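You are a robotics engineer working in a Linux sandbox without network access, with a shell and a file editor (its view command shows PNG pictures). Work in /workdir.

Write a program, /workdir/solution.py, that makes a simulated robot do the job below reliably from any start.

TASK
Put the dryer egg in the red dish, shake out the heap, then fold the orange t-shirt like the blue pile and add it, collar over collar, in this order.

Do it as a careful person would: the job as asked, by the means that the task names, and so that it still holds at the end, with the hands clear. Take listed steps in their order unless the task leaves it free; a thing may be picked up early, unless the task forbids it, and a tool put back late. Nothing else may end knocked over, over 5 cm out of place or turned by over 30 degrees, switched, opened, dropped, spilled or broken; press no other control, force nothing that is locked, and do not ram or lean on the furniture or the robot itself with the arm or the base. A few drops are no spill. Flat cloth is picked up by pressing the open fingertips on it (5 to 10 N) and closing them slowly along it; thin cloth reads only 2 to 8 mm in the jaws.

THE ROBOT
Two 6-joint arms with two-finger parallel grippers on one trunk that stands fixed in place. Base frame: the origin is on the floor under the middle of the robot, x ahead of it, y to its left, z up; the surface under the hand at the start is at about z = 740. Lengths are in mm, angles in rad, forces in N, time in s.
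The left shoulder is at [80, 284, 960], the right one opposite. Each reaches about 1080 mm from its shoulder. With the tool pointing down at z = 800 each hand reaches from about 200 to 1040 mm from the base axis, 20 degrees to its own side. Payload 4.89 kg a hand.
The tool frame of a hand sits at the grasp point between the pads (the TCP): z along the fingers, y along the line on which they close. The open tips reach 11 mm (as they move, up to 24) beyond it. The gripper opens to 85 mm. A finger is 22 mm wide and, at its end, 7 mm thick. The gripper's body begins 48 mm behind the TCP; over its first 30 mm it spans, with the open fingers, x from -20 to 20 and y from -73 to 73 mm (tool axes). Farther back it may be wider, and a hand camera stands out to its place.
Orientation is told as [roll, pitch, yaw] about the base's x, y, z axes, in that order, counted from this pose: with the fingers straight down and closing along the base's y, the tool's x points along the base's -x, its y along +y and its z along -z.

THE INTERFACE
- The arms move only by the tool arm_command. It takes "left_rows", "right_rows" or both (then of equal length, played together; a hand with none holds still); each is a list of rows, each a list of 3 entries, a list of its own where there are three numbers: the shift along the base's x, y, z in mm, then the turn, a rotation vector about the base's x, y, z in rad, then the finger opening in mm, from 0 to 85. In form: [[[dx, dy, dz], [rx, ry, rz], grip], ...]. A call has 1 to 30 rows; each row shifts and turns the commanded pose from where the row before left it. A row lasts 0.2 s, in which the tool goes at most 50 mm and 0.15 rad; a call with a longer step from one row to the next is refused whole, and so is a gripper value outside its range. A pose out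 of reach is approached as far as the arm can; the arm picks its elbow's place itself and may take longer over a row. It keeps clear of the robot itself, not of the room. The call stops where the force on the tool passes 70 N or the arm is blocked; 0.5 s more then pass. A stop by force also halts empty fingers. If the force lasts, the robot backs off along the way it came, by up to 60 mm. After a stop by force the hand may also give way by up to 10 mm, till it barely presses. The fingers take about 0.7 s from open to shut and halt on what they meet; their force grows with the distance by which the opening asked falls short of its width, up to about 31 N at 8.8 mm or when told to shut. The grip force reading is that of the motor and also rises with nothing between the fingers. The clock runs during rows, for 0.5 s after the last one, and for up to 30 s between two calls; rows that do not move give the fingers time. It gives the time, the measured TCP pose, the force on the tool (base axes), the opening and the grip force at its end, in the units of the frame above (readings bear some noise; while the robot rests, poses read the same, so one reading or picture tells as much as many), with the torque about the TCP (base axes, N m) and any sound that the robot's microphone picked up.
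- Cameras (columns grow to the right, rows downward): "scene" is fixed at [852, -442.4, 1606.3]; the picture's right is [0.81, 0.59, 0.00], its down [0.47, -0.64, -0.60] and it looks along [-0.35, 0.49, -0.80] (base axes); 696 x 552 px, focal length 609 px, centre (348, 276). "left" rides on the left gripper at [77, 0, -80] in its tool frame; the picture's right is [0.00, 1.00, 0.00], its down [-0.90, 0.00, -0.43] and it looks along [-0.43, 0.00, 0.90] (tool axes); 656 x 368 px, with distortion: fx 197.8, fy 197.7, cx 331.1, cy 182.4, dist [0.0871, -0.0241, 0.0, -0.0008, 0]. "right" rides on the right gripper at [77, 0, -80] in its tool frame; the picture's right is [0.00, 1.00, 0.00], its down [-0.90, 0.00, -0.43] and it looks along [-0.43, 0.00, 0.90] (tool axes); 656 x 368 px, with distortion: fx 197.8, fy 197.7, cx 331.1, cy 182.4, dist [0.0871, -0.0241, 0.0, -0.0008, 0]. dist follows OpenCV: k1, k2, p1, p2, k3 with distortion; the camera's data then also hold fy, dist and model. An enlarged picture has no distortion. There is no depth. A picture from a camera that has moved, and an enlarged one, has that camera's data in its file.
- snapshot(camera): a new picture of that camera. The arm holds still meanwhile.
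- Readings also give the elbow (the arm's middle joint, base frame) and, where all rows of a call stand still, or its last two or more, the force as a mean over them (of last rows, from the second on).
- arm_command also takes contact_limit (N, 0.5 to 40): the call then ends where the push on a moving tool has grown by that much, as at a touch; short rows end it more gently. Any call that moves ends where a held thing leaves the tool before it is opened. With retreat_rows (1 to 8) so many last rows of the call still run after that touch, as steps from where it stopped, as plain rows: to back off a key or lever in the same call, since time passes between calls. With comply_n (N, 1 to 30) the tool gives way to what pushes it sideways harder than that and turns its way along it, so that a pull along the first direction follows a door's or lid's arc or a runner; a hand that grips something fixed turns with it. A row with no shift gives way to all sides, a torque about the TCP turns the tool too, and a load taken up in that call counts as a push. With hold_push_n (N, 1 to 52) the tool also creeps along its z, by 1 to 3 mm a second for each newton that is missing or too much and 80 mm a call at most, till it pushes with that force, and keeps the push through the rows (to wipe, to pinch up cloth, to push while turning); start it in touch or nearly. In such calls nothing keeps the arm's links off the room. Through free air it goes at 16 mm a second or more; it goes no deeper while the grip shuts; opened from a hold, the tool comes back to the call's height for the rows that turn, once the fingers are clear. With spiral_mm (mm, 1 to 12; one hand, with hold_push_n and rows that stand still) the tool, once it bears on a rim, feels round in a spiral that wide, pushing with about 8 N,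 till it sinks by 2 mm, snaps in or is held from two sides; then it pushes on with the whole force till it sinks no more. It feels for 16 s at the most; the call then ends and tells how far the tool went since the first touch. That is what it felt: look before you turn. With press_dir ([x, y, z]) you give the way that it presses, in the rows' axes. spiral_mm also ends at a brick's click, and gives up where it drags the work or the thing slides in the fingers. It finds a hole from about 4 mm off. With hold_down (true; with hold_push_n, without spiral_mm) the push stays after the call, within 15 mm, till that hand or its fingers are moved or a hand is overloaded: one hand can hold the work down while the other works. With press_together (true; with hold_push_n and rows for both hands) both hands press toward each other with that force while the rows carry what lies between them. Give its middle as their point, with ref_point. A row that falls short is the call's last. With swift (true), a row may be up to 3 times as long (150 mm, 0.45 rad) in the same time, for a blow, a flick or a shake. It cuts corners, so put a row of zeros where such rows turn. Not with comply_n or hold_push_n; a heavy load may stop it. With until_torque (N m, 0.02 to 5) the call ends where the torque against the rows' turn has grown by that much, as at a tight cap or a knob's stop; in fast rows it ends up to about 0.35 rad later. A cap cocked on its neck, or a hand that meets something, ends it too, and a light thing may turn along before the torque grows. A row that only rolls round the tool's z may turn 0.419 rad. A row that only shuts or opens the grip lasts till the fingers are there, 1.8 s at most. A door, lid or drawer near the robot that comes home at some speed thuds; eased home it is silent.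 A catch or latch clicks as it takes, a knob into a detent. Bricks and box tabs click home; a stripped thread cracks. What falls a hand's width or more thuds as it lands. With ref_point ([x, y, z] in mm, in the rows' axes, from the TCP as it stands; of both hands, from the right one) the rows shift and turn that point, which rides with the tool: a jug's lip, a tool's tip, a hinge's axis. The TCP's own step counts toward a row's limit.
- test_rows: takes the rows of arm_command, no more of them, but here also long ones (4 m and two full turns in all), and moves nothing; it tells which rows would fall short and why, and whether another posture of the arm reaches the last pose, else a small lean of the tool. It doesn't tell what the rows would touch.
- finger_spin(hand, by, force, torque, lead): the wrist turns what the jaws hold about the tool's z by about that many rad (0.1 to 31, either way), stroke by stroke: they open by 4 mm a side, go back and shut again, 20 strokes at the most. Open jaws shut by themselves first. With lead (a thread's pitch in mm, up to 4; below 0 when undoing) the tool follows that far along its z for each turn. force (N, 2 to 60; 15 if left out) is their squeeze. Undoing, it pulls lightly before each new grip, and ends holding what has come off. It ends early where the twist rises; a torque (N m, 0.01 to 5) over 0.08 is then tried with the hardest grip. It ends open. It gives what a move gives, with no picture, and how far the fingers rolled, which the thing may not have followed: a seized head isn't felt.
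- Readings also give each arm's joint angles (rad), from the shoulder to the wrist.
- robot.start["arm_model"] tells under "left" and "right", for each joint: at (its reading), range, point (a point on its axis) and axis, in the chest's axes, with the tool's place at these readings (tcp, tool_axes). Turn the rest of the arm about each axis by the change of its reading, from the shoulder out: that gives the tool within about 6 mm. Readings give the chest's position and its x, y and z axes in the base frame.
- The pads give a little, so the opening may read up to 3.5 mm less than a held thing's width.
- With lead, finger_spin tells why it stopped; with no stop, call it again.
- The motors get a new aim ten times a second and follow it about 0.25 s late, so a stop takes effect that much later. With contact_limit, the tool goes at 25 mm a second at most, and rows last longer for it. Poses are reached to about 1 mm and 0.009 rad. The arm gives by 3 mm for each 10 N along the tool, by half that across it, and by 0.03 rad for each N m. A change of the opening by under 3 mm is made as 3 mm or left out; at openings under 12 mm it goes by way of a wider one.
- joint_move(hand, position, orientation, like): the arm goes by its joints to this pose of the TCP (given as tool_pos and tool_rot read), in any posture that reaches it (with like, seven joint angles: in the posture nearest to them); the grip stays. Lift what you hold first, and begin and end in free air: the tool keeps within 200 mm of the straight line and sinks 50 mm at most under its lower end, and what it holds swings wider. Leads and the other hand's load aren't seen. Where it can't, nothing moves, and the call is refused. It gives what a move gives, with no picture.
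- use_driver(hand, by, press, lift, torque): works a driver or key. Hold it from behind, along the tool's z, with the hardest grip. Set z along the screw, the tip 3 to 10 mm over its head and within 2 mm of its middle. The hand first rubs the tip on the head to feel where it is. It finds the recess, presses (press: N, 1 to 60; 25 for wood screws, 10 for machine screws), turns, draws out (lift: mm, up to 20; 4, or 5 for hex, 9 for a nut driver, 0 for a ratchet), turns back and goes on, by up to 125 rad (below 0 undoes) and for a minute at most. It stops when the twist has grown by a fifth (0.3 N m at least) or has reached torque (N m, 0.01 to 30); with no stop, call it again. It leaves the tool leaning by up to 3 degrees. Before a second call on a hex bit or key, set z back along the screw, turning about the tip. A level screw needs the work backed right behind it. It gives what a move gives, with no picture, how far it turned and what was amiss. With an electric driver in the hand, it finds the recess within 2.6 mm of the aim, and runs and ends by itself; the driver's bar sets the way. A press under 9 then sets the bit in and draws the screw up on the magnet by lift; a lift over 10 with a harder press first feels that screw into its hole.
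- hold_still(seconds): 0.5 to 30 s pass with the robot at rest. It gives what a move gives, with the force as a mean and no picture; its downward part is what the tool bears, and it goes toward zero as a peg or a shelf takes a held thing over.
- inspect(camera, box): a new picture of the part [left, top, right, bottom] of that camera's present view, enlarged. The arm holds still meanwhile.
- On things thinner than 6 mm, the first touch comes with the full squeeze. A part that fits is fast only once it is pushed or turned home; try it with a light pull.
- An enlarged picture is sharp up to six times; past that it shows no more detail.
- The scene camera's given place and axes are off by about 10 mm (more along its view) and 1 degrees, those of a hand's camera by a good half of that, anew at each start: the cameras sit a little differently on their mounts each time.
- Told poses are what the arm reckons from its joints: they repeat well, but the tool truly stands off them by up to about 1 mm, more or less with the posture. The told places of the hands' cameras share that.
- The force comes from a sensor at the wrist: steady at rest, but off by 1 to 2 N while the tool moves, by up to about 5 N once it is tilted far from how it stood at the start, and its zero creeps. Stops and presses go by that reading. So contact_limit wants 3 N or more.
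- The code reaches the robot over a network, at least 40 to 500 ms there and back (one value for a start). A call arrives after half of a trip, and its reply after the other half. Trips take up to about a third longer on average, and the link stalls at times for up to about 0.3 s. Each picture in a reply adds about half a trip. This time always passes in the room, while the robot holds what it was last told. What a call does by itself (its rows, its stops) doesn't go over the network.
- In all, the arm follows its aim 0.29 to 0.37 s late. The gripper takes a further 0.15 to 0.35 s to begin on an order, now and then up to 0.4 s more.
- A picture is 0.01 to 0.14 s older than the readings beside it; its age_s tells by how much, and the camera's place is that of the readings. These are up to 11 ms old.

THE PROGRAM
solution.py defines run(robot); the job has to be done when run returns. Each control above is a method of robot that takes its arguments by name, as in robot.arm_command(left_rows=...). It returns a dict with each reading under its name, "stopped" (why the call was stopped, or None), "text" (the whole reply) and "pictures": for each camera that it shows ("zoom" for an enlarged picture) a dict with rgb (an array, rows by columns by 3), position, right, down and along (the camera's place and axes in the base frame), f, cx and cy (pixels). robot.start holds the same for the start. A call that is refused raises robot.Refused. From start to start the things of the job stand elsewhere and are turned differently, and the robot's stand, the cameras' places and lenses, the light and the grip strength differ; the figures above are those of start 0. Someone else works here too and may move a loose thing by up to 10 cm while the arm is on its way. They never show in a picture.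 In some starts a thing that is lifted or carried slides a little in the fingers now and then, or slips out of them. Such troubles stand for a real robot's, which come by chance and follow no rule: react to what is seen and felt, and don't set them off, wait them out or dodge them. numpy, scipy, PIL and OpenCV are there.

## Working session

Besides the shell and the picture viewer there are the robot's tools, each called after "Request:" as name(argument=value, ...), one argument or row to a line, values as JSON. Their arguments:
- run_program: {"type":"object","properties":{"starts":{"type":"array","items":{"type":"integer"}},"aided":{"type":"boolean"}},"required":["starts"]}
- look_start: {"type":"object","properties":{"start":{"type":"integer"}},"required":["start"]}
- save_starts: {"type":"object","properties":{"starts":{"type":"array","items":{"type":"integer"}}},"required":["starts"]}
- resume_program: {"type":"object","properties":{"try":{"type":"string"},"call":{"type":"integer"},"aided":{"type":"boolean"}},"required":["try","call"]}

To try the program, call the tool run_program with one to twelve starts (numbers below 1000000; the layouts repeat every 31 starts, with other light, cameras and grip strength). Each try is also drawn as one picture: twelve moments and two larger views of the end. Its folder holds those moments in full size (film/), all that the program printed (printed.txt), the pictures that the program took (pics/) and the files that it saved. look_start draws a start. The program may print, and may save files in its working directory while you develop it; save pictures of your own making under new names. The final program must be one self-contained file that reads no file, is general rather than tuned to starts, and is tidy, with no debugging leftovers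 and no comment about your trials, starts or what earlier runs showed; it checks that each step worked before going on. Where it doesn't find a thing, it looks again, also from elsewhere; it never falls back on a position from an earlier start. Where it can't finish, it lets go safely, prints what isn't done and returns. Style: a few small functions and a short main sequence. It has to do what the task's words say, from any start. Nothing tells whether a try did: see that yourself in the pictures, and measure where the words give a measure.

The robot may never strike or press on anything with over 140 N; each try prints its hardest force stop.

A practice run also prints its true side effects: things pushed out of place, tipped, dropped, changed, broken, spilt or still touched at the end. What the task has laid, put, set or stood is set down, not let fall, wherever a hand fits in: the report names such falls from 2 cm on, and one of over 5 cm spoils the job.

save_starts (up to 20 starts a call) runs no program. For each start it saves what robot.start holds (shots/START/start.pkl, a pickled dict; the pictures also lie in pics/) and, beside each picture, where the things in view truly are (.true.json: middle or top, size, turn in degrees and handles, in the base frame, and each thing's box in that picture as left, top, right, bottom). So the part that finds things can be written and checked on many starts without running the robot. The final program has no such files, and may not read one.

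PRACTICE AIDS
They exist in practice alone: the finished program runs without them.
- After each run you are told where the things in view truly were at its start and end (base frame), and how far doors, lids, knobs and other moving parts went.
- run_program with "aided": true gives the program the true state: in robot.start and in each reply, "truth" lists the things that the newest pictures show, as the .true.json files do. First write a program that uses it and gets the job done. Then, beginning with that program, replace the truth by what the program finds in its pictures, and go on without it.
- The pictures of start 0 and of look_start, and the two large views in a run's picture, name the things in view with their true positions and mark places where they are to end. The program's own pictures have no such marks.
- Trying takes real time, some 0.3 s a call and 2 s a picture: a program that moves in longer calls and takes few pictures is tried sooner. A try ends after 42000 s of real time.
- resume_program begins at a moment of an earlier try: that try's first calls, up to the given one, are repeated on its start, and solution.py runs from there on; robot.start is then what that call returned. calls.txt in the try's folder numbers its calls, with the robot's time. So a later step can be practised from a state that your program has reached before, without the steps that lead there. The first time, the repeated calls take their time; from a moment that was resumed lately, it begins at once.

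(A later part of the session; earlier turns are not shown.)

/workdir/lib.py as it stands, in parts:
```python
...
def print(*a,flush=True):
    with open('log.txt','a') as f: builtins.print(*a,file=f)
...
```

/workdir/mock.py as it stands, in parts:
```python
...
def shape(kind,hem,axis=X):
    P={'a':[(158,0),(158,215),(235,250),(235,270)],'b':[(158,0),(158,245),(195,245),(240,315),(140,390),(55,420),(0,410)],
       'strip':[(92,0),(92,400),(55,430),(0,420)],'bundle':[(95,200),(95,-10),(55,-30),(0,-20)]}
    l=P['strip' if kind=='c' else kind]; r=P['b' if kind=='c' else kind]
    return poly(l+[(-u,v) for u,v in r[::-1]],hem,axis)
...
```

```bash
cd /workdir; python mont2.py '016_*' 10,11,12,14,15 200 560 10; cp tmp/v.png tmp/v1.png; ls runs/016_start93 runs/016_start93/film runs/016_start93/pics; cat runs/016_start93/log.txt | cut -c1-230
```

```text
runs/016_start93:
calls.txt
film
film.png
log.txt
pics
printed.txt
solution.py
top_01.pkl
top_01.png
top_02.pkl
top_02.png
top_03.pkl
top_03.png
top_04.pkl
top_04.png
top_05.pkl
top_05.png
top_06.pkl
top_06.png
top_07.pkl
top_07.png
top_08.pkl
top_08.png
top_09.pkl
top_09.png
top_10.pkl
top_10.png
top_11.pkl
top_11.png
top_12.pkl
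top_12.png
top_13.pkl
top_13.png
top_14.pkl
top_14.png
top_15.pkl
top_15.png

runs/016_start93/film:
00_0s.png
01_19s.png
02_38s.png
03_61s.png
04_81s.png
05_100s.png
06_113s.png
07_139s.png
08_163s.png
09_198s.png
10_234s.png
11_251s.png

runs/016_start93/pics:
000_left.json
000_left.png
000_right.json
000_right.png
000_scene.json
000_scene.png
002_left.json
002_left.png
003_right.json
003_right.png
006_left.json
006_left.png
007_right.json
007_right.png
009_zoom.json
009_zoom.png
012_zoom.json
012_zoom.png
023_zoom.json
023_zoom.png
025_zoom.json
025_zoom.png
028_zoom.json
028_zoom.png
030_zoom.json
030_zoom.png
033_zoom.json
033_zoom.png
035_zoom.json
035_zoom.png
038_zoom.json
038_zoom.png
040_zoom.json
040_zoom.png
054_zoom.json
054_zoom.png
073_zoom.json
073_zoom.png
086_zoom.json
086_zoom.png
100_zoom.json
100_zoom.png
112_zoom.json
112_zoom.png
125_zoom.json
125_zoom.png
127_zoom.json
127_zoom.png
137_scene.json
137_scene.png
139_scene.json
139_scene.png
144_zoom.json
144_zoom.png
146_zoom.json
146_zoom.png
1 [1.8|1] survey L[ 505  315 1179] r[-0.0, 0.24, 0.0] w85.2 F[-1.8  0.  -0.7] R[ 506 -314 1179] r[0.0, 0.25, 0.0] w85.2 F[ 0.6  0.5 -0.1] 
4 [5.7|6] survey L[ 494  315 1178] r[0.0, -0.3, 0.0] w85.2 F[1.3 0.2 0.7] R[ 494 -315 1178] r[0.0, -0.3, 0.0] w85.2 F[-0.5 -0.6  1.2] 
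7 [10.4|12] travel<photograph<find<put_egg_in_dish L[ 331  580 1064] r[-0.0, -0.0, -0.8] w85.2 F[-0.1 -0.4 -0.5] R[ 606 -291 1029] r[0.0, -0.0, 0.23] w85.2 F[ 0.1 -0.1  0.6] 
8    shirt {'centre': [723, 395, 771], 'corners': [[646, 347, 814], [823, 316, 742], [797, 470, 741], [606, 438, 759]], 'top_z': 841.0, 'own_corners': [[697, 374, 748], [723, 375, 741], [805, 330, 741], [667, 481, 742]], 'lies_ope
9 [12.8|14] travel<photograph<find<put_egg_in_dish L[ 330  580 1064] r[-0.0, -0.0, -0.8] w85.2 F[-0.1 -0.5  0.3] R[ 601 -140  959] r[-0.0, -0.0, 0.48] w85.2 F[-0.2 -0.6  0.7] 
10    shirt {'centre': [723, 395, 771], 'corners': [[646, 347, 814], [823, 316, 742], [797, 470, 741], [606, 438, 759]], 'top_z': 841.0, 'own_corners': [[697, 374, 748], [723, 375, 741], [805, 330, 741], [667, 481, 742]], 'lies_op
11 [15.9|17] put_egg_in_dish R[ 568 -146  770] r[0.0, -0.0, 1.27] w85.2 F[-0.1  0.8 -0.2] 
12 [18.9|20] put_egg_in_dish R[ 568 -146  770] r[0.0, -0.0, 1.27] w45.2 F[-0.4  0.2  2.8] 
13 [21.4|24] put_egg_in_dish R[ 583 -288  782] r[0.0, 0.0, 0.96] w45.2 F[ 0.2  0.  -0.1] 
14 [23.1|26] put_egg_in_dish R[ 583 -288  775] r[0.0, 0.0, 0.96] w45.2 F[0.  0.  1.2] stopped in row 4 (right hand): the force on the tool changed by as much as was asked; the commanded pose now lies on the row's line, as far alon
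15 [24.6|27] let_go<put_egg_in_dish R[ 583 -288  775] r[0.0, 0.0, 0.96] w56.0 F[-0.2  0.2  0.5] 
16 [25.9|28] let_go<put_egg_in_dish R[ 582 -288  845] r[0.0, 0.0, 0.96] w56.0 F[ 0.   0.2 -0.3] 
17 [30.9|32] travel<photograph<calibrate L[ 331  580 1064] r[-0.0, -0.0, -0.8] w85.2 F[ 0.1 -0.1 -0.2] R[ 585 -294 1100] r[0.0, -0.0, -1.25] w85.2 F[ 0.   0.5 -0.4] 
19 [33.4|35] travel<photograph<calibrate L[ 330  580 1064] r[-0.0, -0.0, -0.8] w85.2 F[-0.1  0.3  0.2] R[ 611 -375  876] r[-0.0, 0.4, -1.26] w85.2 F[0.6 0.4 0.9] 
21 [37.6|39] travel<photograph<calibrate L[ 330  580 1064] r[-0.0, 0.0, -0.8] w85.2 F[-0.1  0.3  0. ] R[ 556 -162 1099] r[-0.0, -0.0, 0.25] w85.2 F[-0.4 -0.1  0. ] 
23 [41.6|43] travel<photograph<calibrate L[ 330  580 1064] r[-0.0, -0.0, -0.8] w85.2 F[-0.4  0.2 -0.4] R[ 584 -292  908] r[-0.0, -0.3, 1.75] w85.2 F[0.6 0.1 1.2] 
25 [44.0|45] travel<photograph<calibrate L[ 330  580 1064] r[-0.0, 0.0, -0.8] w85.2 F[-0.2 -0.1 -0.3] R[ 581 -284 1100] r[-0.0, -0.0, 1.74] w85.2 F[0.3 0.  0.1] 
27 [48.0|49] travel<photograph<calibrate L[ 330  580 1064] r[-0.0, -0.0, -0.8] w85.2 F[-0.1 -0.2  0.3] R[ 524 -438 1086] r[-0.0, -0.3, 0.25] w85.2 F[ 0.2 -0.9  0.7] 
29 [52.6|53] travel<photograph<near_edge<choose_work_area L[ 330  580 1064] r[-0.0, -0.0, -0.8] w85.2 F[ 0.1 -0.1  0.3] R[ 569   45 1054] r[-0.0, 0.0, 0.01] w85.2 F[-0.3 -0.2 -0.1] 
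30    shirt {'centre': [723, 395, 771], 'corners': [[646, 347, 814], [823, 316, 742], [797, 470, 741], [606, 438, 759]], 'top_z': 841.0, 'own_corners': [[697, 374, 748], [723, 375, 741], [805, 330, 741], [667, 481, 742]], 'lies_op
area [502.1  45.9   0. ] 0.2083193873591412
31 [55.7|56] travel<photograph<find L[ 330  580 1064] r[-0.0, 0.0, -0.8] w85.2 F[-0.3  0.3  0.2] R[ 641  312 1078] r[0.0, -0.4, 0.9] w85.2 F[ 0.7 -1.3  1.4] 
32    shirt {'centre': [723, 395, 771], 'corners': [[646, 347, 814], [823, 316, 742], [797, 470, 741], [606, 438, 759]], 'top_z': 841.0, 'own_corners': [[697, 374, 748], [723, 375, 741], [805, 330, 741], [667, 481, 742]], 'lies_op
33 [61.2|60] travel<draw_out L[ 330  580 1064] r[-0.0, -0.0, -0.8] w85.2 F[ 0.1 -0.5  0.1] R[ 330 -581 1064] r[-0.0, -0.01, 0.8] w85.2 F[0.5 0.  0.5] 
34 [65.4|63] travel<pinch<draw_out L[814 330 893] r[-0.0, 0.0, -0.7] w39.6 F[-0.7 -0.4  0.1] R[ 331 -581 1064] r[-0.0, -0.0, 0.8] w85.2 F[0.2 0.2 0.2] 
35 [67.0|64] pinch<draw_out L[815 330 788] r[-0.0, 0.0, -0.7] w39.6 F[0.  0.  0.1] 
36 [68.3|73] pinch<draw_out L[815 330 765] r[-0.0, 0.0, -0.7] w40.0 F[-0.3  0.5  4.8] 
37 [71.0|112] pinch<draw_out L[815 330 767] r[-0.0, 0.0, -0.7] w4.0 F[-1.1 -1.5  8.4] 
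38 [73.1|155] draw_out L[774 170 768] r[-0.0, -0.0, -0.7] w4.0 F[0.  0.8 1. ] 
39 [74.8|181] let_go<draw_out L[774 171 768] r[-0.0, 0.0, -0.7] w44.8 F[0.2 0.  0. ] 
40 [76.1|187] let_go<draw_out L[773 170 837] r[-0.0, 0.0, -0.7] w44.8 F[ 0.  -0.2 -0.6] 
41 [80.7|191] travel<photograph<find L[ 330  581 1064] r[-0.0, -0.0, -0.8] w44.8 F[ 0.   0.  -0.1] R[ 642  220 1135] r[-0.0, -0.3, 0.83] w85.2 F[ 0.4 -0.9  1.4] 
42    shirt {'centre': [726, 325, 768], 'corners': [[776, 160, 753], [820, 389, 748], [658, 461, 750], [701, 213, 743]], 'top_z': 835.0, 'own_corners': [[702, 340, 747], [730, 327, 741], [765, 190, 741], [716, 470, 742]], 'lies_op
43 [84.9|195] travel<pinch<shake_out L[699 467 894] r[-0.0, -0.0, -1.36] w39.6 F[-0.3  0.  -0.2] R[763 168 895] r[-0.09, -0.18, 1.79] w40.0 F[0.7 0.  1.6] 
44 [87.3|197] pinch<shake_out L[699 466 788] r[-0.0, -0.0, -1.36] w39.6 F[-0.4  0.3  0.1] R[764 169 790] r[-0.0, -0.13, 1.78] w40.0 F[ 0.2 -0.3  1.4] 
45 [88.6|204] pinch<shake_out L[699 466 764] r[-0.01, -0.0, -1.36] w40.0 F[-0.2 -0.1  4.1] R[765 169 765] r[-0.0, -0.13, 1.78] w40.0 F[0.2 0.1 0.4] 
46 [89.7|216] pinch<shake_out L[699 466 764] r[-0.01, -0.0, -1.36] w40.0 F[-0.1  0.2  3.9] R[764 169 764] r[-0.0, -0.13, 1.78] w40.0 F[0.4 0.3 3. ] 
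47 [90.8|228] pinch<shake_out L[699 466 764] r[-0.01, -0.0, -1.36] w40.0 F[-0.1  0.7  5.1] R[764 169 764] r[-0.0, -0.13, 1.78] w40.0 F[0.5 0.7 4.6] 
48 [92.6|254] pinch<shake_out L[699 466 766] r[-0.01, -0.0, -1.36] w3.2 F[-1.9 -0.9  8.5] R[764 169 765] r[-0.0, -0.13, 1.77] w3.6 F[-1.6 -0.7  7.8] 
49 [96.0|316] shake_out L[ 732  227 1119] r[-0.01, -0.0, -1.57] w3.2 F[-0.3  0.3 -0.7] R[ 733 -133 1120] r[-0.0, 0.0, 1.57] w3.6 F[ 0.4  0.5 -1.1] 
50 [99.6|377] shake_out L[ 733  286 1119] r[-0.01, -0.0, -1.56] w3.2 F[-0.3 -2.6 -0.7] R[ 734 -192 1119] r[-0.0, -0.0, 1.57] w3.6 F[-0.2  2.3  0.1] stopped in row 8 (right hand): the force on the tool changed by as much as was ask
51 [102.9|430] shake_out L[ 731  274 1119] r[0.0, 0.0, -1.57] w3.2 F[-0.4 -0.5  0.2] R[ 732 -180 1120] r[-0.0, 0.0, 1.57] w3.6 F[0.7 0.2 0.3] 
52 [106.7|496] shake_out L[534 275 768] r[0.0, 0.0, -1.57] w3.2 F[ 0.9 -0.1  2.6] R[ 536 -183  768] r[0.0, 0.0, 1.58] w3.6 F[0.2 0.1 2.4] 
53 [108.3|524] let_go<shake_out L[534 275 766] r[0.0, 0.0, -1.57] w45.2 F[ 0.1 -0.3  0. ] R[ 536 -182  766] r[0.0, 0.0, 1.58] w45.6 F[-0.2  0.   1. ] 
54 [109.7|538] let_go<shake_out L[534 275 837] r[0.0, 0.0, -1.57] w45.2 F[-0.2 -0.3 -0.5] R[ 536 -183  836] r[0.0, 0.0, 1.58] w45.6 F[-0.8  0.1 -0.5] 
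55 [112.7|541] travel<photograph<find L[ 330  581 1064] r[0.0, 0.0, -0.8] w45.2 F[ 0.  -0.5  0.2] R[ 602    0 1250] r[0.0, -0.1, 0.66] w85.2 F[ 0.1 -0.5  0.3] 
56    shirt {'centre': [616, 31, 746], 'corners': [[782, -135, 750], [812, 168, 751], [532, 279, 747], [508, -167, 744]], 'top_z': 767.0, 'own_corners': [[812, 168, 751], [782, -135, 750], [567, -180, 743], [549, 274, 749]], 'lies
57 [117.9|545] travel<pinch<pull_flat L[807 153 892] r[0.0, 0.0, -1.68] w45.2 F[-0.7 -0.2 -0.1] R[ 780 -119  893] r[0.0, 0.0, 1.47] w44.4 F[-0.3  0.8  0.3] 
58 [120.4|547] pinch<pull_flat L[808 153 788] r[0.0, 0.0, -1.68] w45.2 F[ 0.2 -0.1  0.1] R[ 781 -120  789] r[0.0, 0.0, 1.47] w44.4 F[-0.2  0.3  0.1] 
59 [121.7|553] pinch<pull_flat L[808 153 764] r[0.0, 0.0, -1.68] w45.6 F[-0.3 -0.2  3.1] R[ 780 -121  764] r[0.0, 0.0, 1.47] w44.4 F[-0.7 -0.4  3.1] 
60 [122.8|562] pinch<pull_flat L[808 153 764] r[0.0, 0.0, -1.68] w45.6 F[-0.4 -0.1  4.3] R[ 780 -121  764] r[0.0, 0.0, 1.47] w44.4 F[-0.3  0.   3.3] 
61 [124.5|580] pinch<pull_flat L[808 153 766] r[0.0, -0.0, -1.68] w2.4 F[-2.1  0.4  9.9] R[ 780 -120  766] r[0.0, 0.0, 1.47] w2.4 F[-1.1  0.3  7.9] 
62 [131.3|649] pull_flat L[934 185 769] r[0.0, 0.0, -1.58] w2.4 F[-0.5 -0.4 -0.3] R[931 -92 770] r[-0.18, -0.06, 1.59] w2.4 F[ 0.  -0.5  0.8] 
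63 [133.0|662] let_go<pull_flat L[933 185 768] r[0.0, 0.0, -1.57] w44.8 F[-0.1 -0.1 -0.1] R[930 -91 770] r[-0.18, -0.07, 1.59] w44.8 F[ 0.1 -0.6  1.5] 
64 [134.3|667] let_go<pull_flat L[933 185 837] r[0.0, 0.0, -1.57] w44.8 F[ 0.  -0.2 -0.6] R[926 -94 839] r[-0.18, -0.07, 1.59] w44.8 F[-0.4 -0.4  0.4] 
65 [138.6|669] travel<photograph<find<fold_sides L[ 330  580 1063] r[0.0, -0.0, -0.81] w44.8 F[ 0.5 -0.6  0. ] R[ 628  -26 1241] r[0.0, -0.2, 0.61] w84.8 F[ 0.6 -0.4  0.9] 
66    shirt {'centre': [725, 44, 744], 'corners': [[617, -191, 747], [943, -107, 751], [942, 202, 748], [597, 248, 752]], 'top_z': 762.0, 'own_corners': [[942, 202, 748], [939, -107, 742], [608, -184, 747], [626, 285, 753]], 'lies
67 [146.3|675] travel<pinch<fold<fold_sides L[924 196 895] r[-0.08, -0.58, -0.02] w42.0 F[3.4 0.2 0.5] R[628 274 896] r[0.21, -0.69, -0.2] w42.4 F[ 0.  -2.9  1.9] 
68 [148.1|676] pinch<fold<fold_sides L[932 195 789] r[0.0, -0.19, -0.07] w42.0 F[1.4 0.  0.4] R[632 277 791] r[-0.0, -0.59, -0.06] w42.4 F[-0.8 -2.3  1.6] 
69 [149.4|680] pinch<fold<fold_sides L[932 194 766] r[0.0, -0.19, -0.07] w42.0 F[0.3 0.5 4.8] R[631 277 766] r[-0.0, -0.59, -0.06] w42.4 F[-0.5 -2.8  1.7] 
70 [150.5|686] pinch<fold<fold_sides L[932 194 766] r[-0.0, -0.19, -0.07] w42.0 F[0.5 0.6 4.3] R[631 277 766] r[-0.0, -0.59, -0.06] w42.4 F[-0.3 -3.   3.7] 
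71 [151.6|691] pinch<fold<fold_sides L[932 194 766] r[-0.0, -0.19, -0.07] w42.0 F[0.4 0.4 4.3] R[631 277 766] r[-0.0, -0.59, -0.06] w42.4 F[ 0.1 -2.8  5.2] 
72 [154.6|716] pinch<fold<fold_sides L[933 194 767] r[0.0, -0.2, -0.07] w2.8 F[ 0.6 -1.7  7.1] R[631 276 767] r[0.0, -0.59, -0.07] w2.8 F[-0.7 -4.4  8.4] 
73 [159.0|774] fold<fold_sides L[924 102 772] r[0.44, -0.26, -0.19] w2.4 F[ 0.  -0.2  1.9] R[629  56 770] r[0.5, 0.0, -0.06] w2.8 F[1.4 0.5 2.8] 
74 [161.4|804] let_go<fold<fold_sides L[924 102 774] r[0.44, -0.26, -0.19] w44.8 F[1.4 0.4 3.5] R[629  56 771] r[0.5, -0.0, -0.06] w45.6 F[2.  0.6 4.6] 
75 [162.8|817] let_go<fold<fold_sides L[916  93 839] r[0.44, -0.26, -0.19] w44.8 F[0.3 0.4 0.9] R[628  44 837] r[0.5, 0.0, -0.06] w44.8 F[0.8 0.5 1.8] 
76 [167.2|821] travel<photograph<find<fold_sides L[ 331  581 1063] r[0.0, 0.0, -0.8] w44.8 F[ 0.4 -0.1 -0.5] R[ 628  -25 1240] r[0.0, -0.2, 0.61] w84.8 F[ 0.5 -0.7  0.9] 
77    shirt {'centre': [728, 28, 745], 'corners': [[619, -180, 750], [955, -91, 753], [952, 139, 753], [548, 153, 743]], 'top_z': 766.0, 'own_corners': [[939, 98, 760], [952, -93, 744], [619, -180, 750], [622, 48, 766]], 'lies_ope
78 [172.7|825] travel<pinch<fold<fold_sides L[922 -96 895] r[0.0, -0.64, -0.02] w41.6 F[3.3 0.1 1.3] R[ 638 -179  893] r[0.0, -0.0, -0.01] w42.0 F[0.  0.1 0.5] 
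79 [175.1|827] pinch<fold<fold_sides L[923 -95 789] r[0.0, -0.65, -0.02] w41.6 F[ 3.8 -0.1  1.4] R[ 638 -179  788] r[0.0, 0.0, -0.01] w42.0 F[-0.2  0.1  0.7] 
80 [176.4|834] pinch<fold<fold_sides L[923 -96 766] r[0.0, -0.65, -0.02] w41.6 F[ 3.7 -0.6  3.9] R[ 638 -179  764] r[0.0, 0.0, -0.01] w42.0 F[-0.7 -0.3  3. ] 
81 [177.5|845] pinch<fold<fold_sides L[923 -96 766] r[0.01, -0.65, -0.02] w41.6 F[ 3.8 -0.2  5.9] R[ 638 -179  764] r[0.0, 0.0, -0.01] w42.0 F[-0.6 -0.6  4.6] 
82 [179.4|870] pinch<fold<fold_sides L[923 -96 767] r[0.0, -0.65, -0.02] w2.8 F[3.7 0.4 7.2] R[ 639 -178  766] r[0.01, -0.0, -0.01] w2.8 F[0.3 1.2 9.4] 
83 [183.9|935] fold<fold_sides L[935  23 774] r[-0.59, -0.15, 0.08] w2.8 F[ 3.1 -0.9 -0.3] R[638 108 778] r[-0.3, -0.21, 0.05] w2.8 F[-1.1 -0.9  0.2] 
84 [186.5|968] let_go<fold<fold_sides L[935  23 775] r[-0.58, -0.15, 0.08] w44.8 F[ 3.6 -0.2  1.4] R[638 108 778] r[-0.3, -0.21, 0.05] w45.2 F[-1.2 -1.1 -0.1] 
85 [187.8|981] let_go<fold<fold_sides L[930  37 839] r[-0.59, -0.15, 0.08] w44.8 F[ 3.5 -0.5 -1. ] R[632 115 846] r[-0.3, -0.21, 0.05] w45.2 F[-0.6 -1.7 -0.7] 
86 [192.7|986] travel<photograph<find<fold_in_half L[ 330  580 1064] r[0.0, 0.0, -0.8] w44.8 F[ 0.1 -1.   0.3] R[ 628  -26 1242] r[0.0, -0.2, 0.61] w85.2 F[0.3 0.2 0.1] 
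87    shirt {'centre': [732, 56, 748], 'corners': [[963, -29, 754], [956, 132, 752], [551, 151, 743], [530, -8, 742]], 'top_z': 775.0, 'own_corners': [[945, 87, 758], [960, 26, 756], [622, 106, 762], [625, 48, 761]], 'lies_open': 
88 [197.6|990] travel<pinch<fold<fold_in_half L[554 140 891] r[0.0, 0.01, -1.59] w48.0 F[-0.1 -0.9  0.5] R[545 -18 893] r[0.0, 0.0, 1.56] w48.0 F[0.6 0.6 0.9] 
89 [200.0|1004] pinch<fold<fold_in_half L[553 139 786] r[0.0, 0.0, -1.59] w48.0 F[ 0.3 -0.1  0. ] R[546 -18 787] r[0.0, 0.0, 1.56] w48.0 F[0.7 0.3 0.6] 
90 [201.3|1019] pinch<fold<fold_in_half L[554 139 764] r[0.01, 0.0, -1.59] w48.4 F[0.8 0.1 7.8] R[546 -18 765] r[-0.0, 0.0, 1.56] w48.4 F[-0.5  0.   5.3] 
91 [207.2|1125] pinch<fold<fold_in_half L[555 139 768] r[0.02, 0.0, -1.59] w2.0 F[ 2.2 -0.3 16.3] R[547 -17 768] r[-0.0, -0.0, 1.56] w4.0 F[ 1.4  0.  10.7] 
92 [209.8|1160] fold<fold_in_half L[420 141 772] r[0.0, 0.0, -1.59] w2.0 F[ 0.6 -0.4  0.1] R[412 -16 774] r[0.0, 0.0, 1.56] w2.0 F[0.3 0.8 0.1] 
93 [214.6|1211] fold<fold_in_half L[812 136 778] r[-0.35, 0.01, -1.59] w2.0 F[-2.3  0.2  0.6] R[812 -24 780] r[0.18, -0.09, 1.54] w2.0 F[0.1 0.9 0.5] 
94 [216.3|1234] let_go<fold<fold_in_half L[812 136 777] r[-0.35, 0.01, -1.59] w45.2 F[-1.7  0.2  0. ] R[812 -24 781] r[0.18, -0.09, 1.54] w44.8 F[0.4 1.2 0.3] 
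95 [217.8|1251] let_go<fold<fold_in_half L[821 136 847] r[-0.35, 0.01, -1.59] w45.2 F[-2.   0.2 -1. ] R[817 -27 851] r[0.17, -0.09, 1.54] w44.8 F[0.2 1.3 0.2] 
96 [221.8|1259] travel<photograph<find<add_to_pile L[ 329  581 1063] r[0.0, 0.0, -0.8] w45.2 F[ 0.5 -0.3 -0.8] R[ 809 -299 1095] r[0.0, -0.0, 0.16] w84.8 F[-0.3  0.7 -0.1] 
97    shirt {'centre': [715, 60, 756], 'corners': [[817, -32, 750], [816, 150, 748], [628, 156, 754], [625, -31, 751]], 'top_z': 788.0, 'own_corners': [[805, 90, 754], [815, 28, 756], [657, 35, 751], [752, 95, 750]], 'lies_open': 
98 [224.9|1262] travel<photograph<find<add_to_pile L[ 329  581 1063] r[0.0, 0.0, -0.8] w45.2 F[ 0.1 -0.5  0.2] R[ 795   20 1062] r[0.0, -0.2, 0.54] w84.8 F[-0.3 -0.6  0.9] 
99    shirt {'centre': [715, 60, 756], 'corners': [[817, -32, 750], [816, 150, 748], [628, 156, 754], [625, -31, 751]], 'top_z': 788.0, 'own_corners': [[805, 90, 754], [815, 28, 756], [657, 35, 751], [752, 95, 750]], 'lies_open': 
100 [227.6|1265] travel<pinch<add_to_pile L[ 330  581 1063] r[0.0, 0.0, -0.8] w45.2 F[ 0.5 -0.7  0.1] R[712 -28 893] r[0.0, -0.0, -0.07] w49.6 F[0.3 0.2 0.1] 
101 [229.1|1270] pinch<add_to_pile R[712 -28 787] r[0.0, 0.0, -0.07] w49.6 F[0.  0.1 0.3] 
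102 [230.4|1286] pinch<add_to_pile R[713 -26 769] r[0.02, -0.0, -0.07] w51.6 F[-1.8  3.3 14.3] 
103 [231.6|1303] pinch<add_to_pile R[714 -26 769] r[0.02, -0.0, -0.07] w51.2 F[-1.6  2.  12.5] 
104 [232.7|1317] pinch<add_to_pile R[713 -27 770] r[0.01, -0.0, -0.07] w50.4 F[-1.6  1.5  9.8] 
105 [233.8|1330] pinch<add_to_pile R[713 -27 770] r[0.01, -0.0, -0.07] w50.4 F[-0.8  0.4  8.2] 
106 [235.9|1358] pinch<add_to_pile R[714 -27 774] r[0.0, -0.0, -0.07] w4.0 F[ 0.   2.4 13.7] 
107 [238.4|1387] add_to_pile R[ 775 -158  850] r[0.0, -0.0, 0.05] w4.0 F[-0.2  0.   0.3] 
109 [240.8|1413] add_to_pile R[ 781 -288  855] r[0.0, -0.0, 0.05] w4.0 F[0.  1.2 0. ] 
111 [242.7|1437] add_to_pile R[ 785 -358  820] r[0.01, -0.0, 0.05] w4.0 F[-0.4  2.5  2.5] 
112 [244.4|1461] let_go<add_to_pile R[ 785 -358  819] r[0.0, 0.0, 0.05] w50.4 F[-0.2 -0.1  0.9] 
113 [245.7|1473] let_go<add_to_pile R[ 784 -358  889] r[0.0, 0.0, 0.05] w50.8 F[0.1 0.7 0.1] 
pile [ 790.6 -291.5    0. ] 2.950778722763062 (np.float64(216.2489831196524), np.float64(175.95196711177223))
114 [247.6|1475] travel<photograph<find L[ 329  581 1063] r[0.0, 0.0, -0.8] w45.2 F[-0.1 -0.3  0. ] R[ 798 -290 1107] r[0.0, 0.0, 0.18] w85.2 F[-0.4  0.   0. ] 
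115    shirt {'centre': [766, -272, 790], 'corners': [[706, -379, 785], [896, -315, 791], [841, -167, 761], [658, -205, 772]], 'top_z': 822.0, 'own_corners': [[845, -211, 788], [865, -273, 797], [717, -312, 790], [792, -222, 785]]
116 [250.7|1478] travel<photograph L[ 329  581 1063] r[0.0, 0.0, -0.8] w45.2 F[-0.2  0.1  0.3] R[ 652 -299  950] r[0.0, -0.8, 0.06] w85.2 F[ 0.  -3.1  1.7] 
117    shirt {'centre': [766, -272, 790], 'corners': [[706, -379, 785], [896, -315, 791], [841, -167, 761], [658, -205, 772]], 'top_z': 822.0, 'own_corners': [[845, -211, 788], [865, -273, 797], [717, -312, 790], [792, -222, 785]]
```

View /workdir/tmp/v1.png

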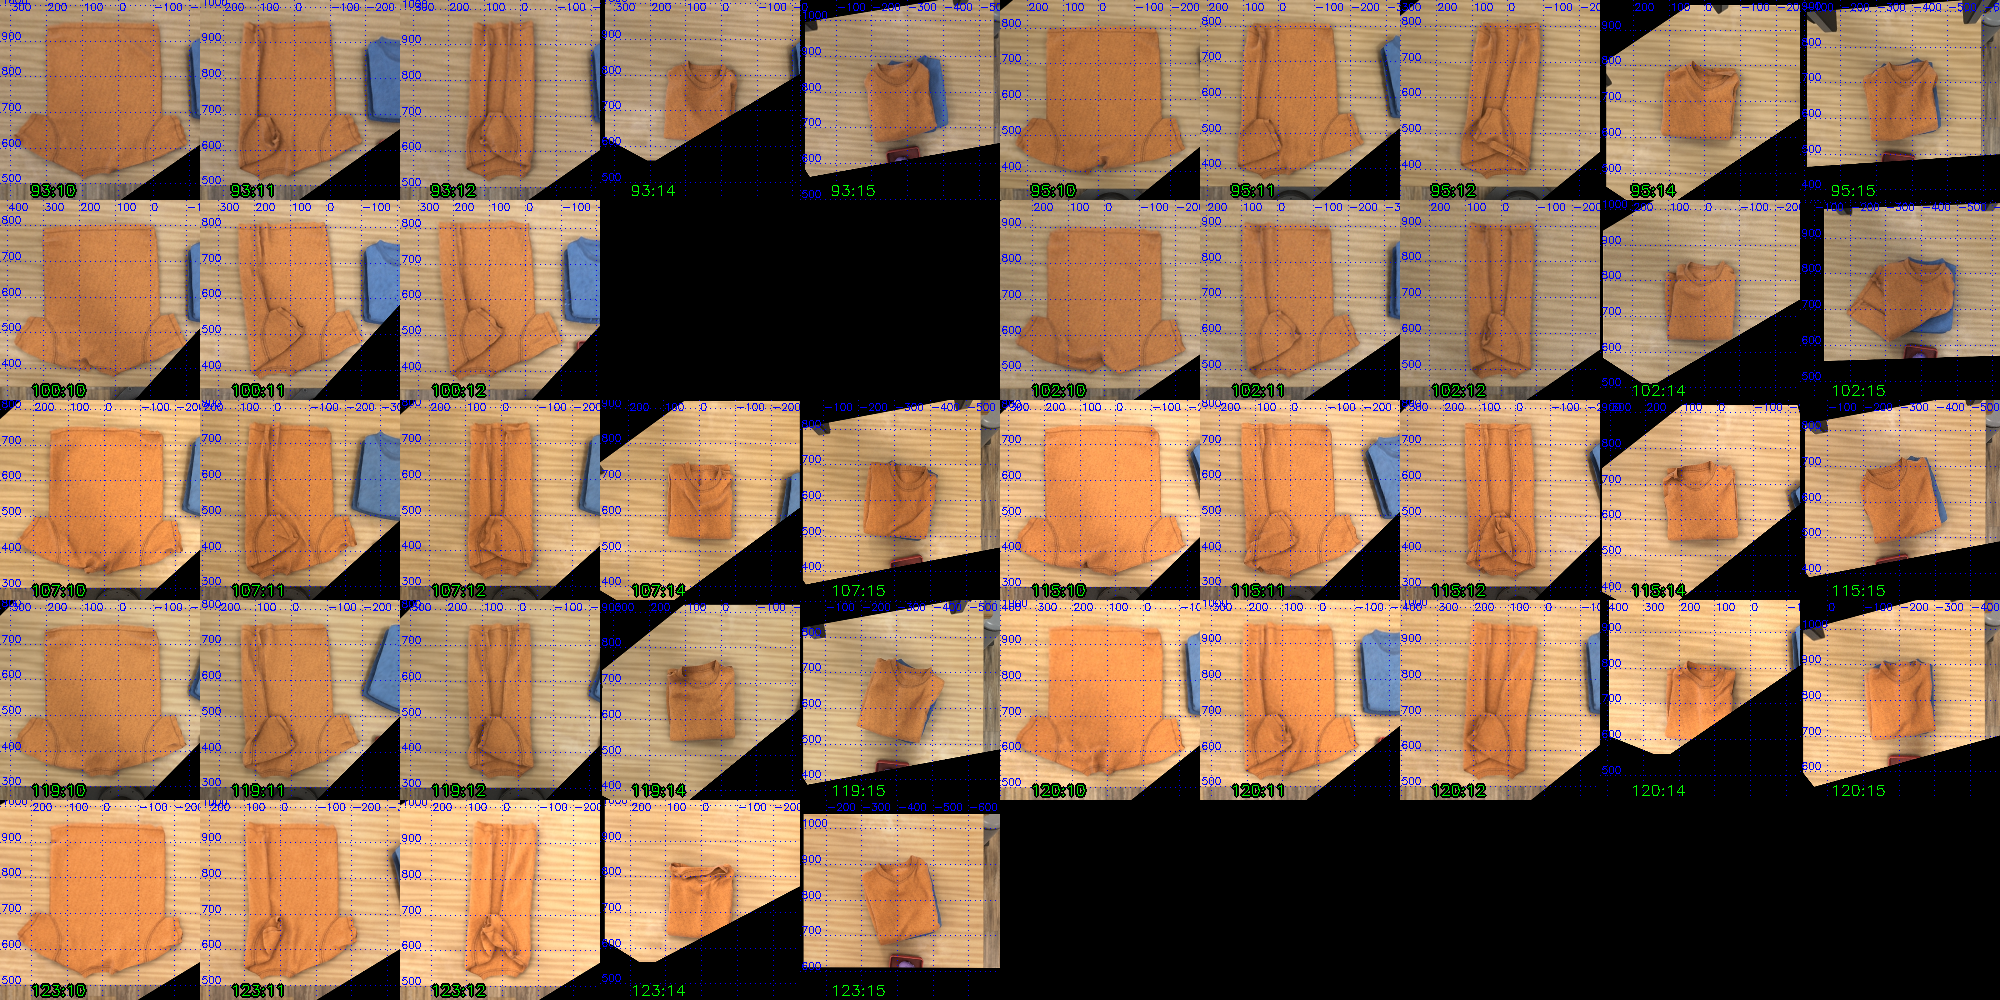

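View /workdir/start0/pics/000_scene.png

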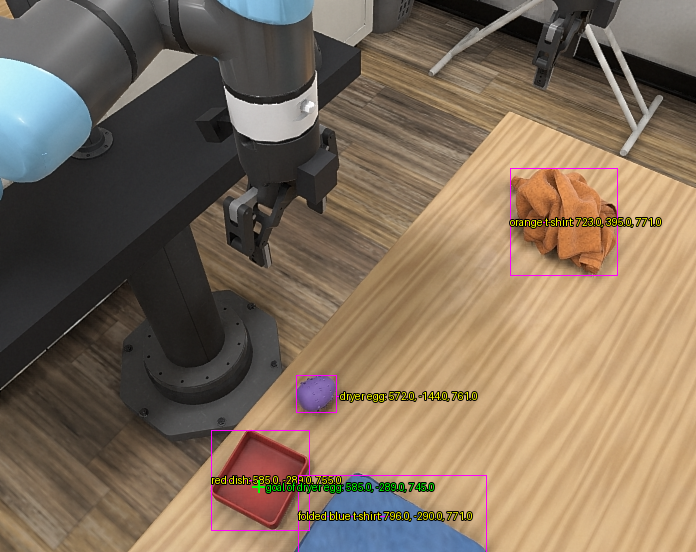

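```bash
cd /workdir; python mont2.py '016_*' 13,14,15 330 330 6; cp tmp/v.png tmp/v1.png; python - <<'E'
import cv2,glob,numpy as np
ims=[]
for s in (93,95,107,115,119,120,123,102):
    f=sorted(glob.glob(f'runs/016_start{s}/pics/*zoom.png'))[-1]
    im=cv2.imread(f); ims.append(cv2.resize(im,(490,int(490*im.shape[0]/im.shape[1]))))
cv2.imwrite('tmp/v2.png',np.vstack([np.hstack(ims[:4]),np.hstack(ims[4:])]))
E
grep -h "shirt {" runs/016_start120/log.txt | tail -1; cat shots/0/pics/000_scene.true.json | head -c 3000
```

```text
113    shirt {'centre': [799, -202, 794], 'corners': [[719, -301, 799], [908, -284, 790], [882, -96, 766], [692, -128, 791]], 'top_z': 820.0, 'own_corners': [[882, -131, 791], [896, -205, 794], [837, -264, 791], [821, -236, 800]], 'lies_open': 0.27, 'neck': [909, -203, 794]}
{"time_s": 0.0, "things": [{"name": "dryer egg", "centre": [572.0, -144.0, 761.0], "size": [46.0, 46.0, 59.0], "yaw": 155.0, "tilt": 97, "foot_top_z": [726.0, 797.0], "box": [296, 375, 336, 412]}, {"name": "egg dish", "top": [585.0, -289.0, 745.0], "size": [94.0, 94.0], "yaw": -80.0}, {"name": "orange t-shirt", "centre": [723.0, 395.0, 771.0], "corners": [[646.0, 347.0, 814.0], [823.0, 316.0, 742.0], [797.0, 470.0, 741.0], [606.0, 438.0, 759.0]], "top_z": 841.0, "own_corners": [[697.0, 374.0, 748.0], [723.0, 375.0, 741.0], [805.0, 330.0, 741.0], [667.0, 481.0, 742.0]], "lies_open": 0.21, "neck": [760.0, 424.0, 742.0], "box": [510, 168, 617, 275]}, {"name": "red dish", "centre": [585.0, -289.0, 755.0], "size": [100.0, 100.0, 30.0], "yaw": -80.0, "tilt": 0, "foot_top_z": [740.0, 770.0], "box": [211, 430, 309, 530]}, {"name": "folded blue t-shirt", "centre": [796.0, -290.0, 771.0], "size": [189.0, 229.0, 21.0], "yaw": -88.0, "tilt": 0, "foot_top_z": [761.0, 782.0], "box": [298, 475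, 486, 552]}]}
```

View /workdir/tmp/v1.png

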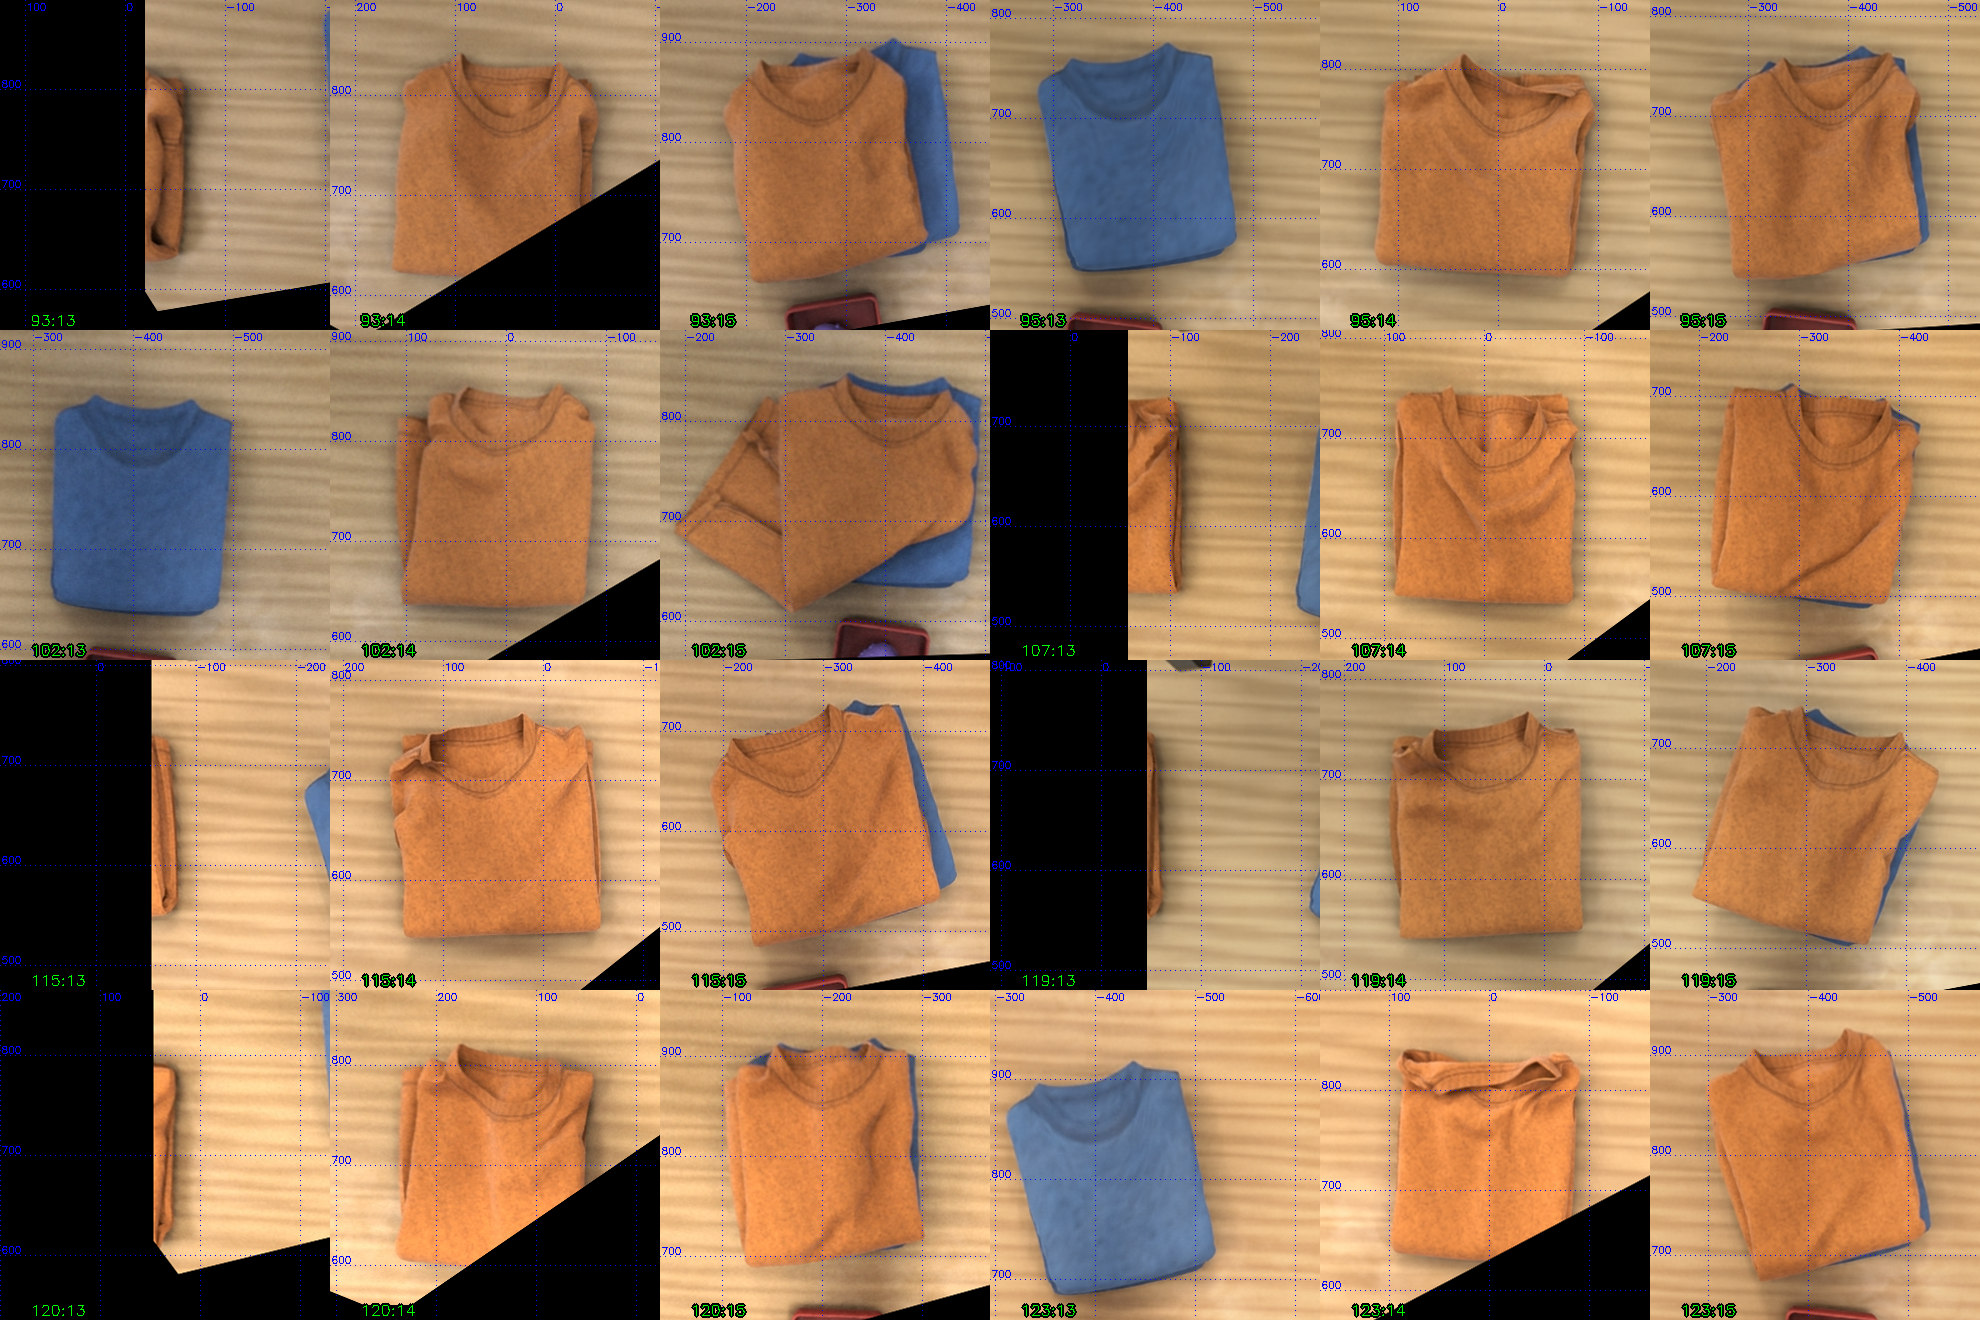

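View /workdir/tmp/v2.png

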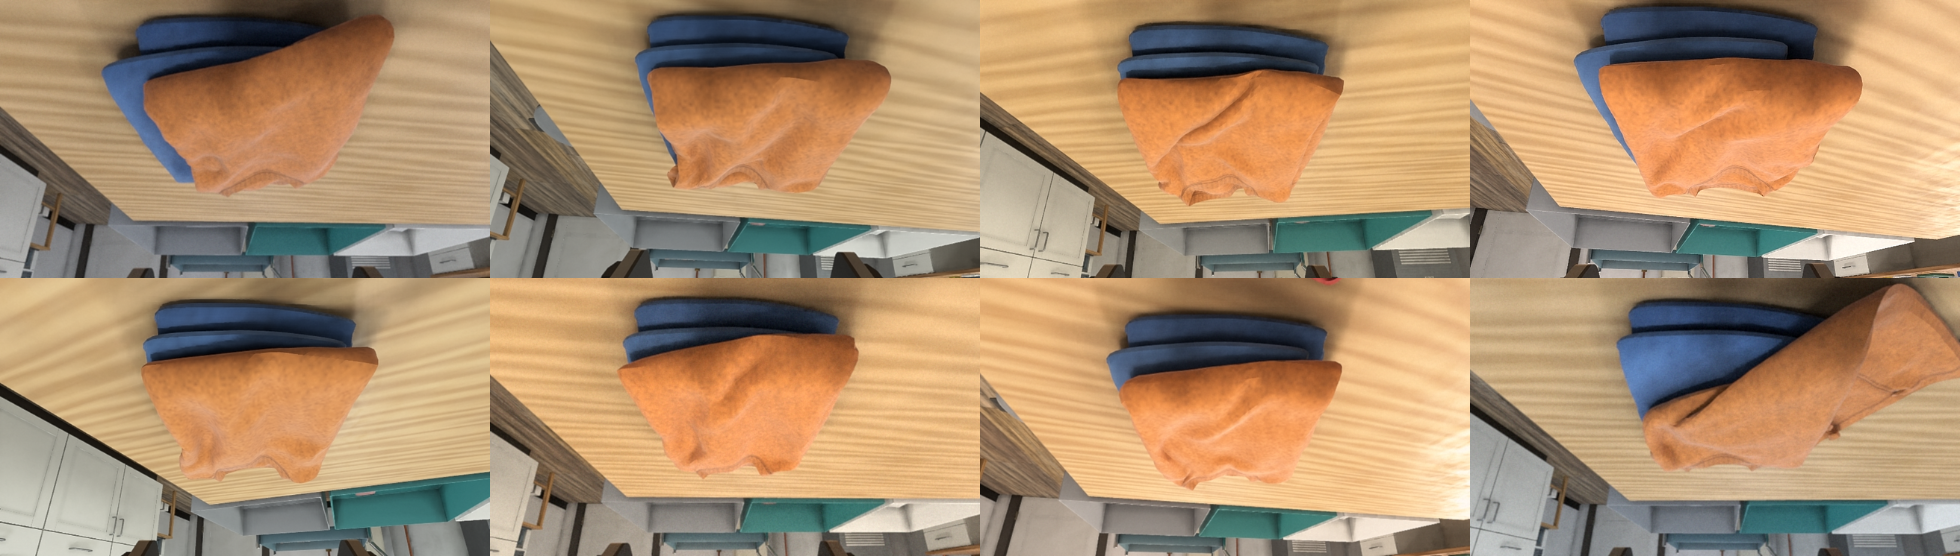

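```bash
cd /workdir; python - <<'E'
import json,numpy as np,pickle,glob,re
L=pickle.load(open('tmp/layouts.pkl','rb'))
for k in range(31):
    T={}
    for c in('scene','left','right'):
        for t in json.load(open(f'shots/{k}/pics/000_{c}.true.json'))['things']: T.setdefault(t['name'],t)
    l=L[k]; p=np.array(l['pile'][0][:2]); d=np.array(l.get('dish',[0,0])[:2])
    print(k,'egg',np.array(l.get('egg',[0,0])[:2],int),'dish',d.astype(int),T.get('red dish',{}).get('yaw'),'pile',p.astype(int),int(l['pile'][1])+90,'dR',int(np.hypot(p[0]-60,p[1]+420)),'dL',int(np.hypot(p[0]-60,p[1]-420)),'heap',np.array(l['heap'][:2],int))
print()
for f in sorted(glob.glob('runs/01[3-6]_*/log.txt')):
    s=int(f.split('start')[1].split('/')[0]); l=L[s%31]
    g=[x for x in open(f) if 'put_egg_in_dish R[' in x and '<' not in x.split('R[')[0]]
    if len(g)>3:
        P=[np.array(re.search(r'R\[([^\]]*)\]',x).group(1).split(),float) for x in g]
        e=P[0][:2]-l.get('egg',[0,0])[:2]; d=P[3][:2]-l.get('dish',[0,0])[:2]
        if abs(e).max()>8 or abs(d).max()>8: print(f,e,d)
E
```

```text
0 egg [ 572 -144] dish [ 585 -289] -80.0 pile [ 796 -290] 2 dR 747 dL 1022 heap [723 395]
1 egg [ 747 -166] dish [ 891 -288] -38.0 pile [1077 -143] 37 dR 1054 dL 1162 heap [533 276]
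2 egg [ 475 -164] dish [ 445 -354] -97.0 pile [ 666 -384] 9 dR 607 dL 1006 heap [584 329]
3 egg [ 341 -550] dish [ 319 -754] -91.0 pile [ 551 -780] -2 dR 608 dL 1296 heap [ 510 -157]
4 egg [ 304 -554] dish [ 281 -708] -93.0 pile [ 521 -727] -19 dR 553 dL 1236 heap [483 -93]
5 egg [609 -81] dish [ 583 -245] -79.0 pile [ 797 -241] 0 dR 758 dL 989 heap [683 394]
6 egg [ 611 -150] dish [ 585 -338] -80.0 pile [ 819 -314] -11 dR 766 dL 1055 heap [802 353]
7 egg [480   7] dish [ 435 -191] -89.0 pile [ 644 -194] 0 dR 626 dL 847 heap [646 492]
8 egg [ 589 -144] dish [ 600 -318] -91.0 pile [ 822 -296] -19 dR 772 dL 1045 heap [712 365]
9 egg [ 553 -192] dish [ 540 -390] -98.0 pile [ 749 -407] -3 dR 689 dL 1076 heap [675 221]
10 egg [ 485 -125] dish [ 507 -287] -87.0 pile [ 723 -285] 7 dR 676 dL 967 heap [612 286]
11 egg [419 -83] dish [ 442 -302] -77.0 pile [ 667 -305] 12 dR 617 dL 945 heap [575 263]
12 egg [414 -89] dish [ 431 -332] -74.0 pile [ 668 -313] -1 dR 617 dL 952 heap [550 349]
13 egg [477 -44] dish [ 489 -225] -100.0 pile [ 712 -222] 7 dR 681 dL 915 heap [635 402]
14 egg [413 -97] dish [ 382 -339] -79.0 pile [ 609 -322] -10 dR 557 dL 923 heap [525 356]
15 egg [ 484 -159] dish [ 453 -368] -91.0 pile [ 673 -361] 17 dR 615 dL 992 heap [650 326]
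16 egg [556 -88] dish [ 619 -312] -87.0 pile [ 839 -312] 0 dR 786 dL 1068 heap [802 325]
17 egg [576 -86] dish [ 595 -330] -85.0 pile [ 820 -335] -9 dR 764 dL 1071 heap [705 393]
18 egg [ 308 -200] dish [0 0] None pile [ 577 -372] -11 dR 519 dL 945 heap [475 325]
19 egg [ 479 -169] dish [ 443 -345] -97.0 pile [ 662 -342] -14 dR 607 dL 971 heap [636 341]
20 egg [461 -55] dish [ 490 -281] -84.0 pile [ 704 -270] 3 dR 661 dL 943 heap [696 413]
21 egg [ 444 -198] dish [ 432 -337] -101.0 pile [ 666 -356] -7 dR 609 dL 984 heap [659 303]
22 egg [ 394 -102] dish [ 388 -282] -79.0 pile [ 617 -315] 16 dR 566 dL 922 heap [523 337]
23 egg [419 -21] dish [ 426 -204] -96.0 pile [ 669 -216] -11 dR 642 dL 880 heap [655 466]
24 egg [ 421 -286] dish [ 463 -440] -86.0 pile [ 665 -483] 1 dR 608 dL 1086 heap [642 183]
25 egg [ 619 -230] dish [ 583 -400] -88.0 pile [ 804 -417] 2 dR 744 dL 1119 heap [704 238]
26 egg [ 403 -102] dish [ 391 -281] -96.0 pile [ 628 -320] -21 dR 576 dL 932 heap [511 288]
27 egg [587 -36] dish [ 585 -213] -92.0 pile [ 818 -212] 3 dR 786 dL 986 heap [719 433]
28 egg [ 415 -158] dish [ 420 -324] -92.0 pile [ 665 -289] 12 dR 619 dL 932 heap [657 320]
29 egg [ 529 -158] dish [ 520 -380] -92.0 pile [ 759 -339] -12 dR 703 dL 1031 heap [734 335]
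30 egg [ 562 -223] dish [ 587 -420] -96.0 pile [ 806 -416] 13 dR 746 dL 1120 heap [807 209]

runs/015_start40/log.txt [-9. -4.] [-6.  3.]
runs/015_start57/log.txt [-9. -1.] [-7.  4.]
runs/016_start111/log.txt [-2. -2.] [ 359. -378.]
runs/016_start115/log.txt [  2. -10.] [-2. -8.]
runs/016_start123/log.txt [11. -4.] [13. -6.]
runs/016_start95/log.txt [-10.  -4.] [-9.  3.]
```

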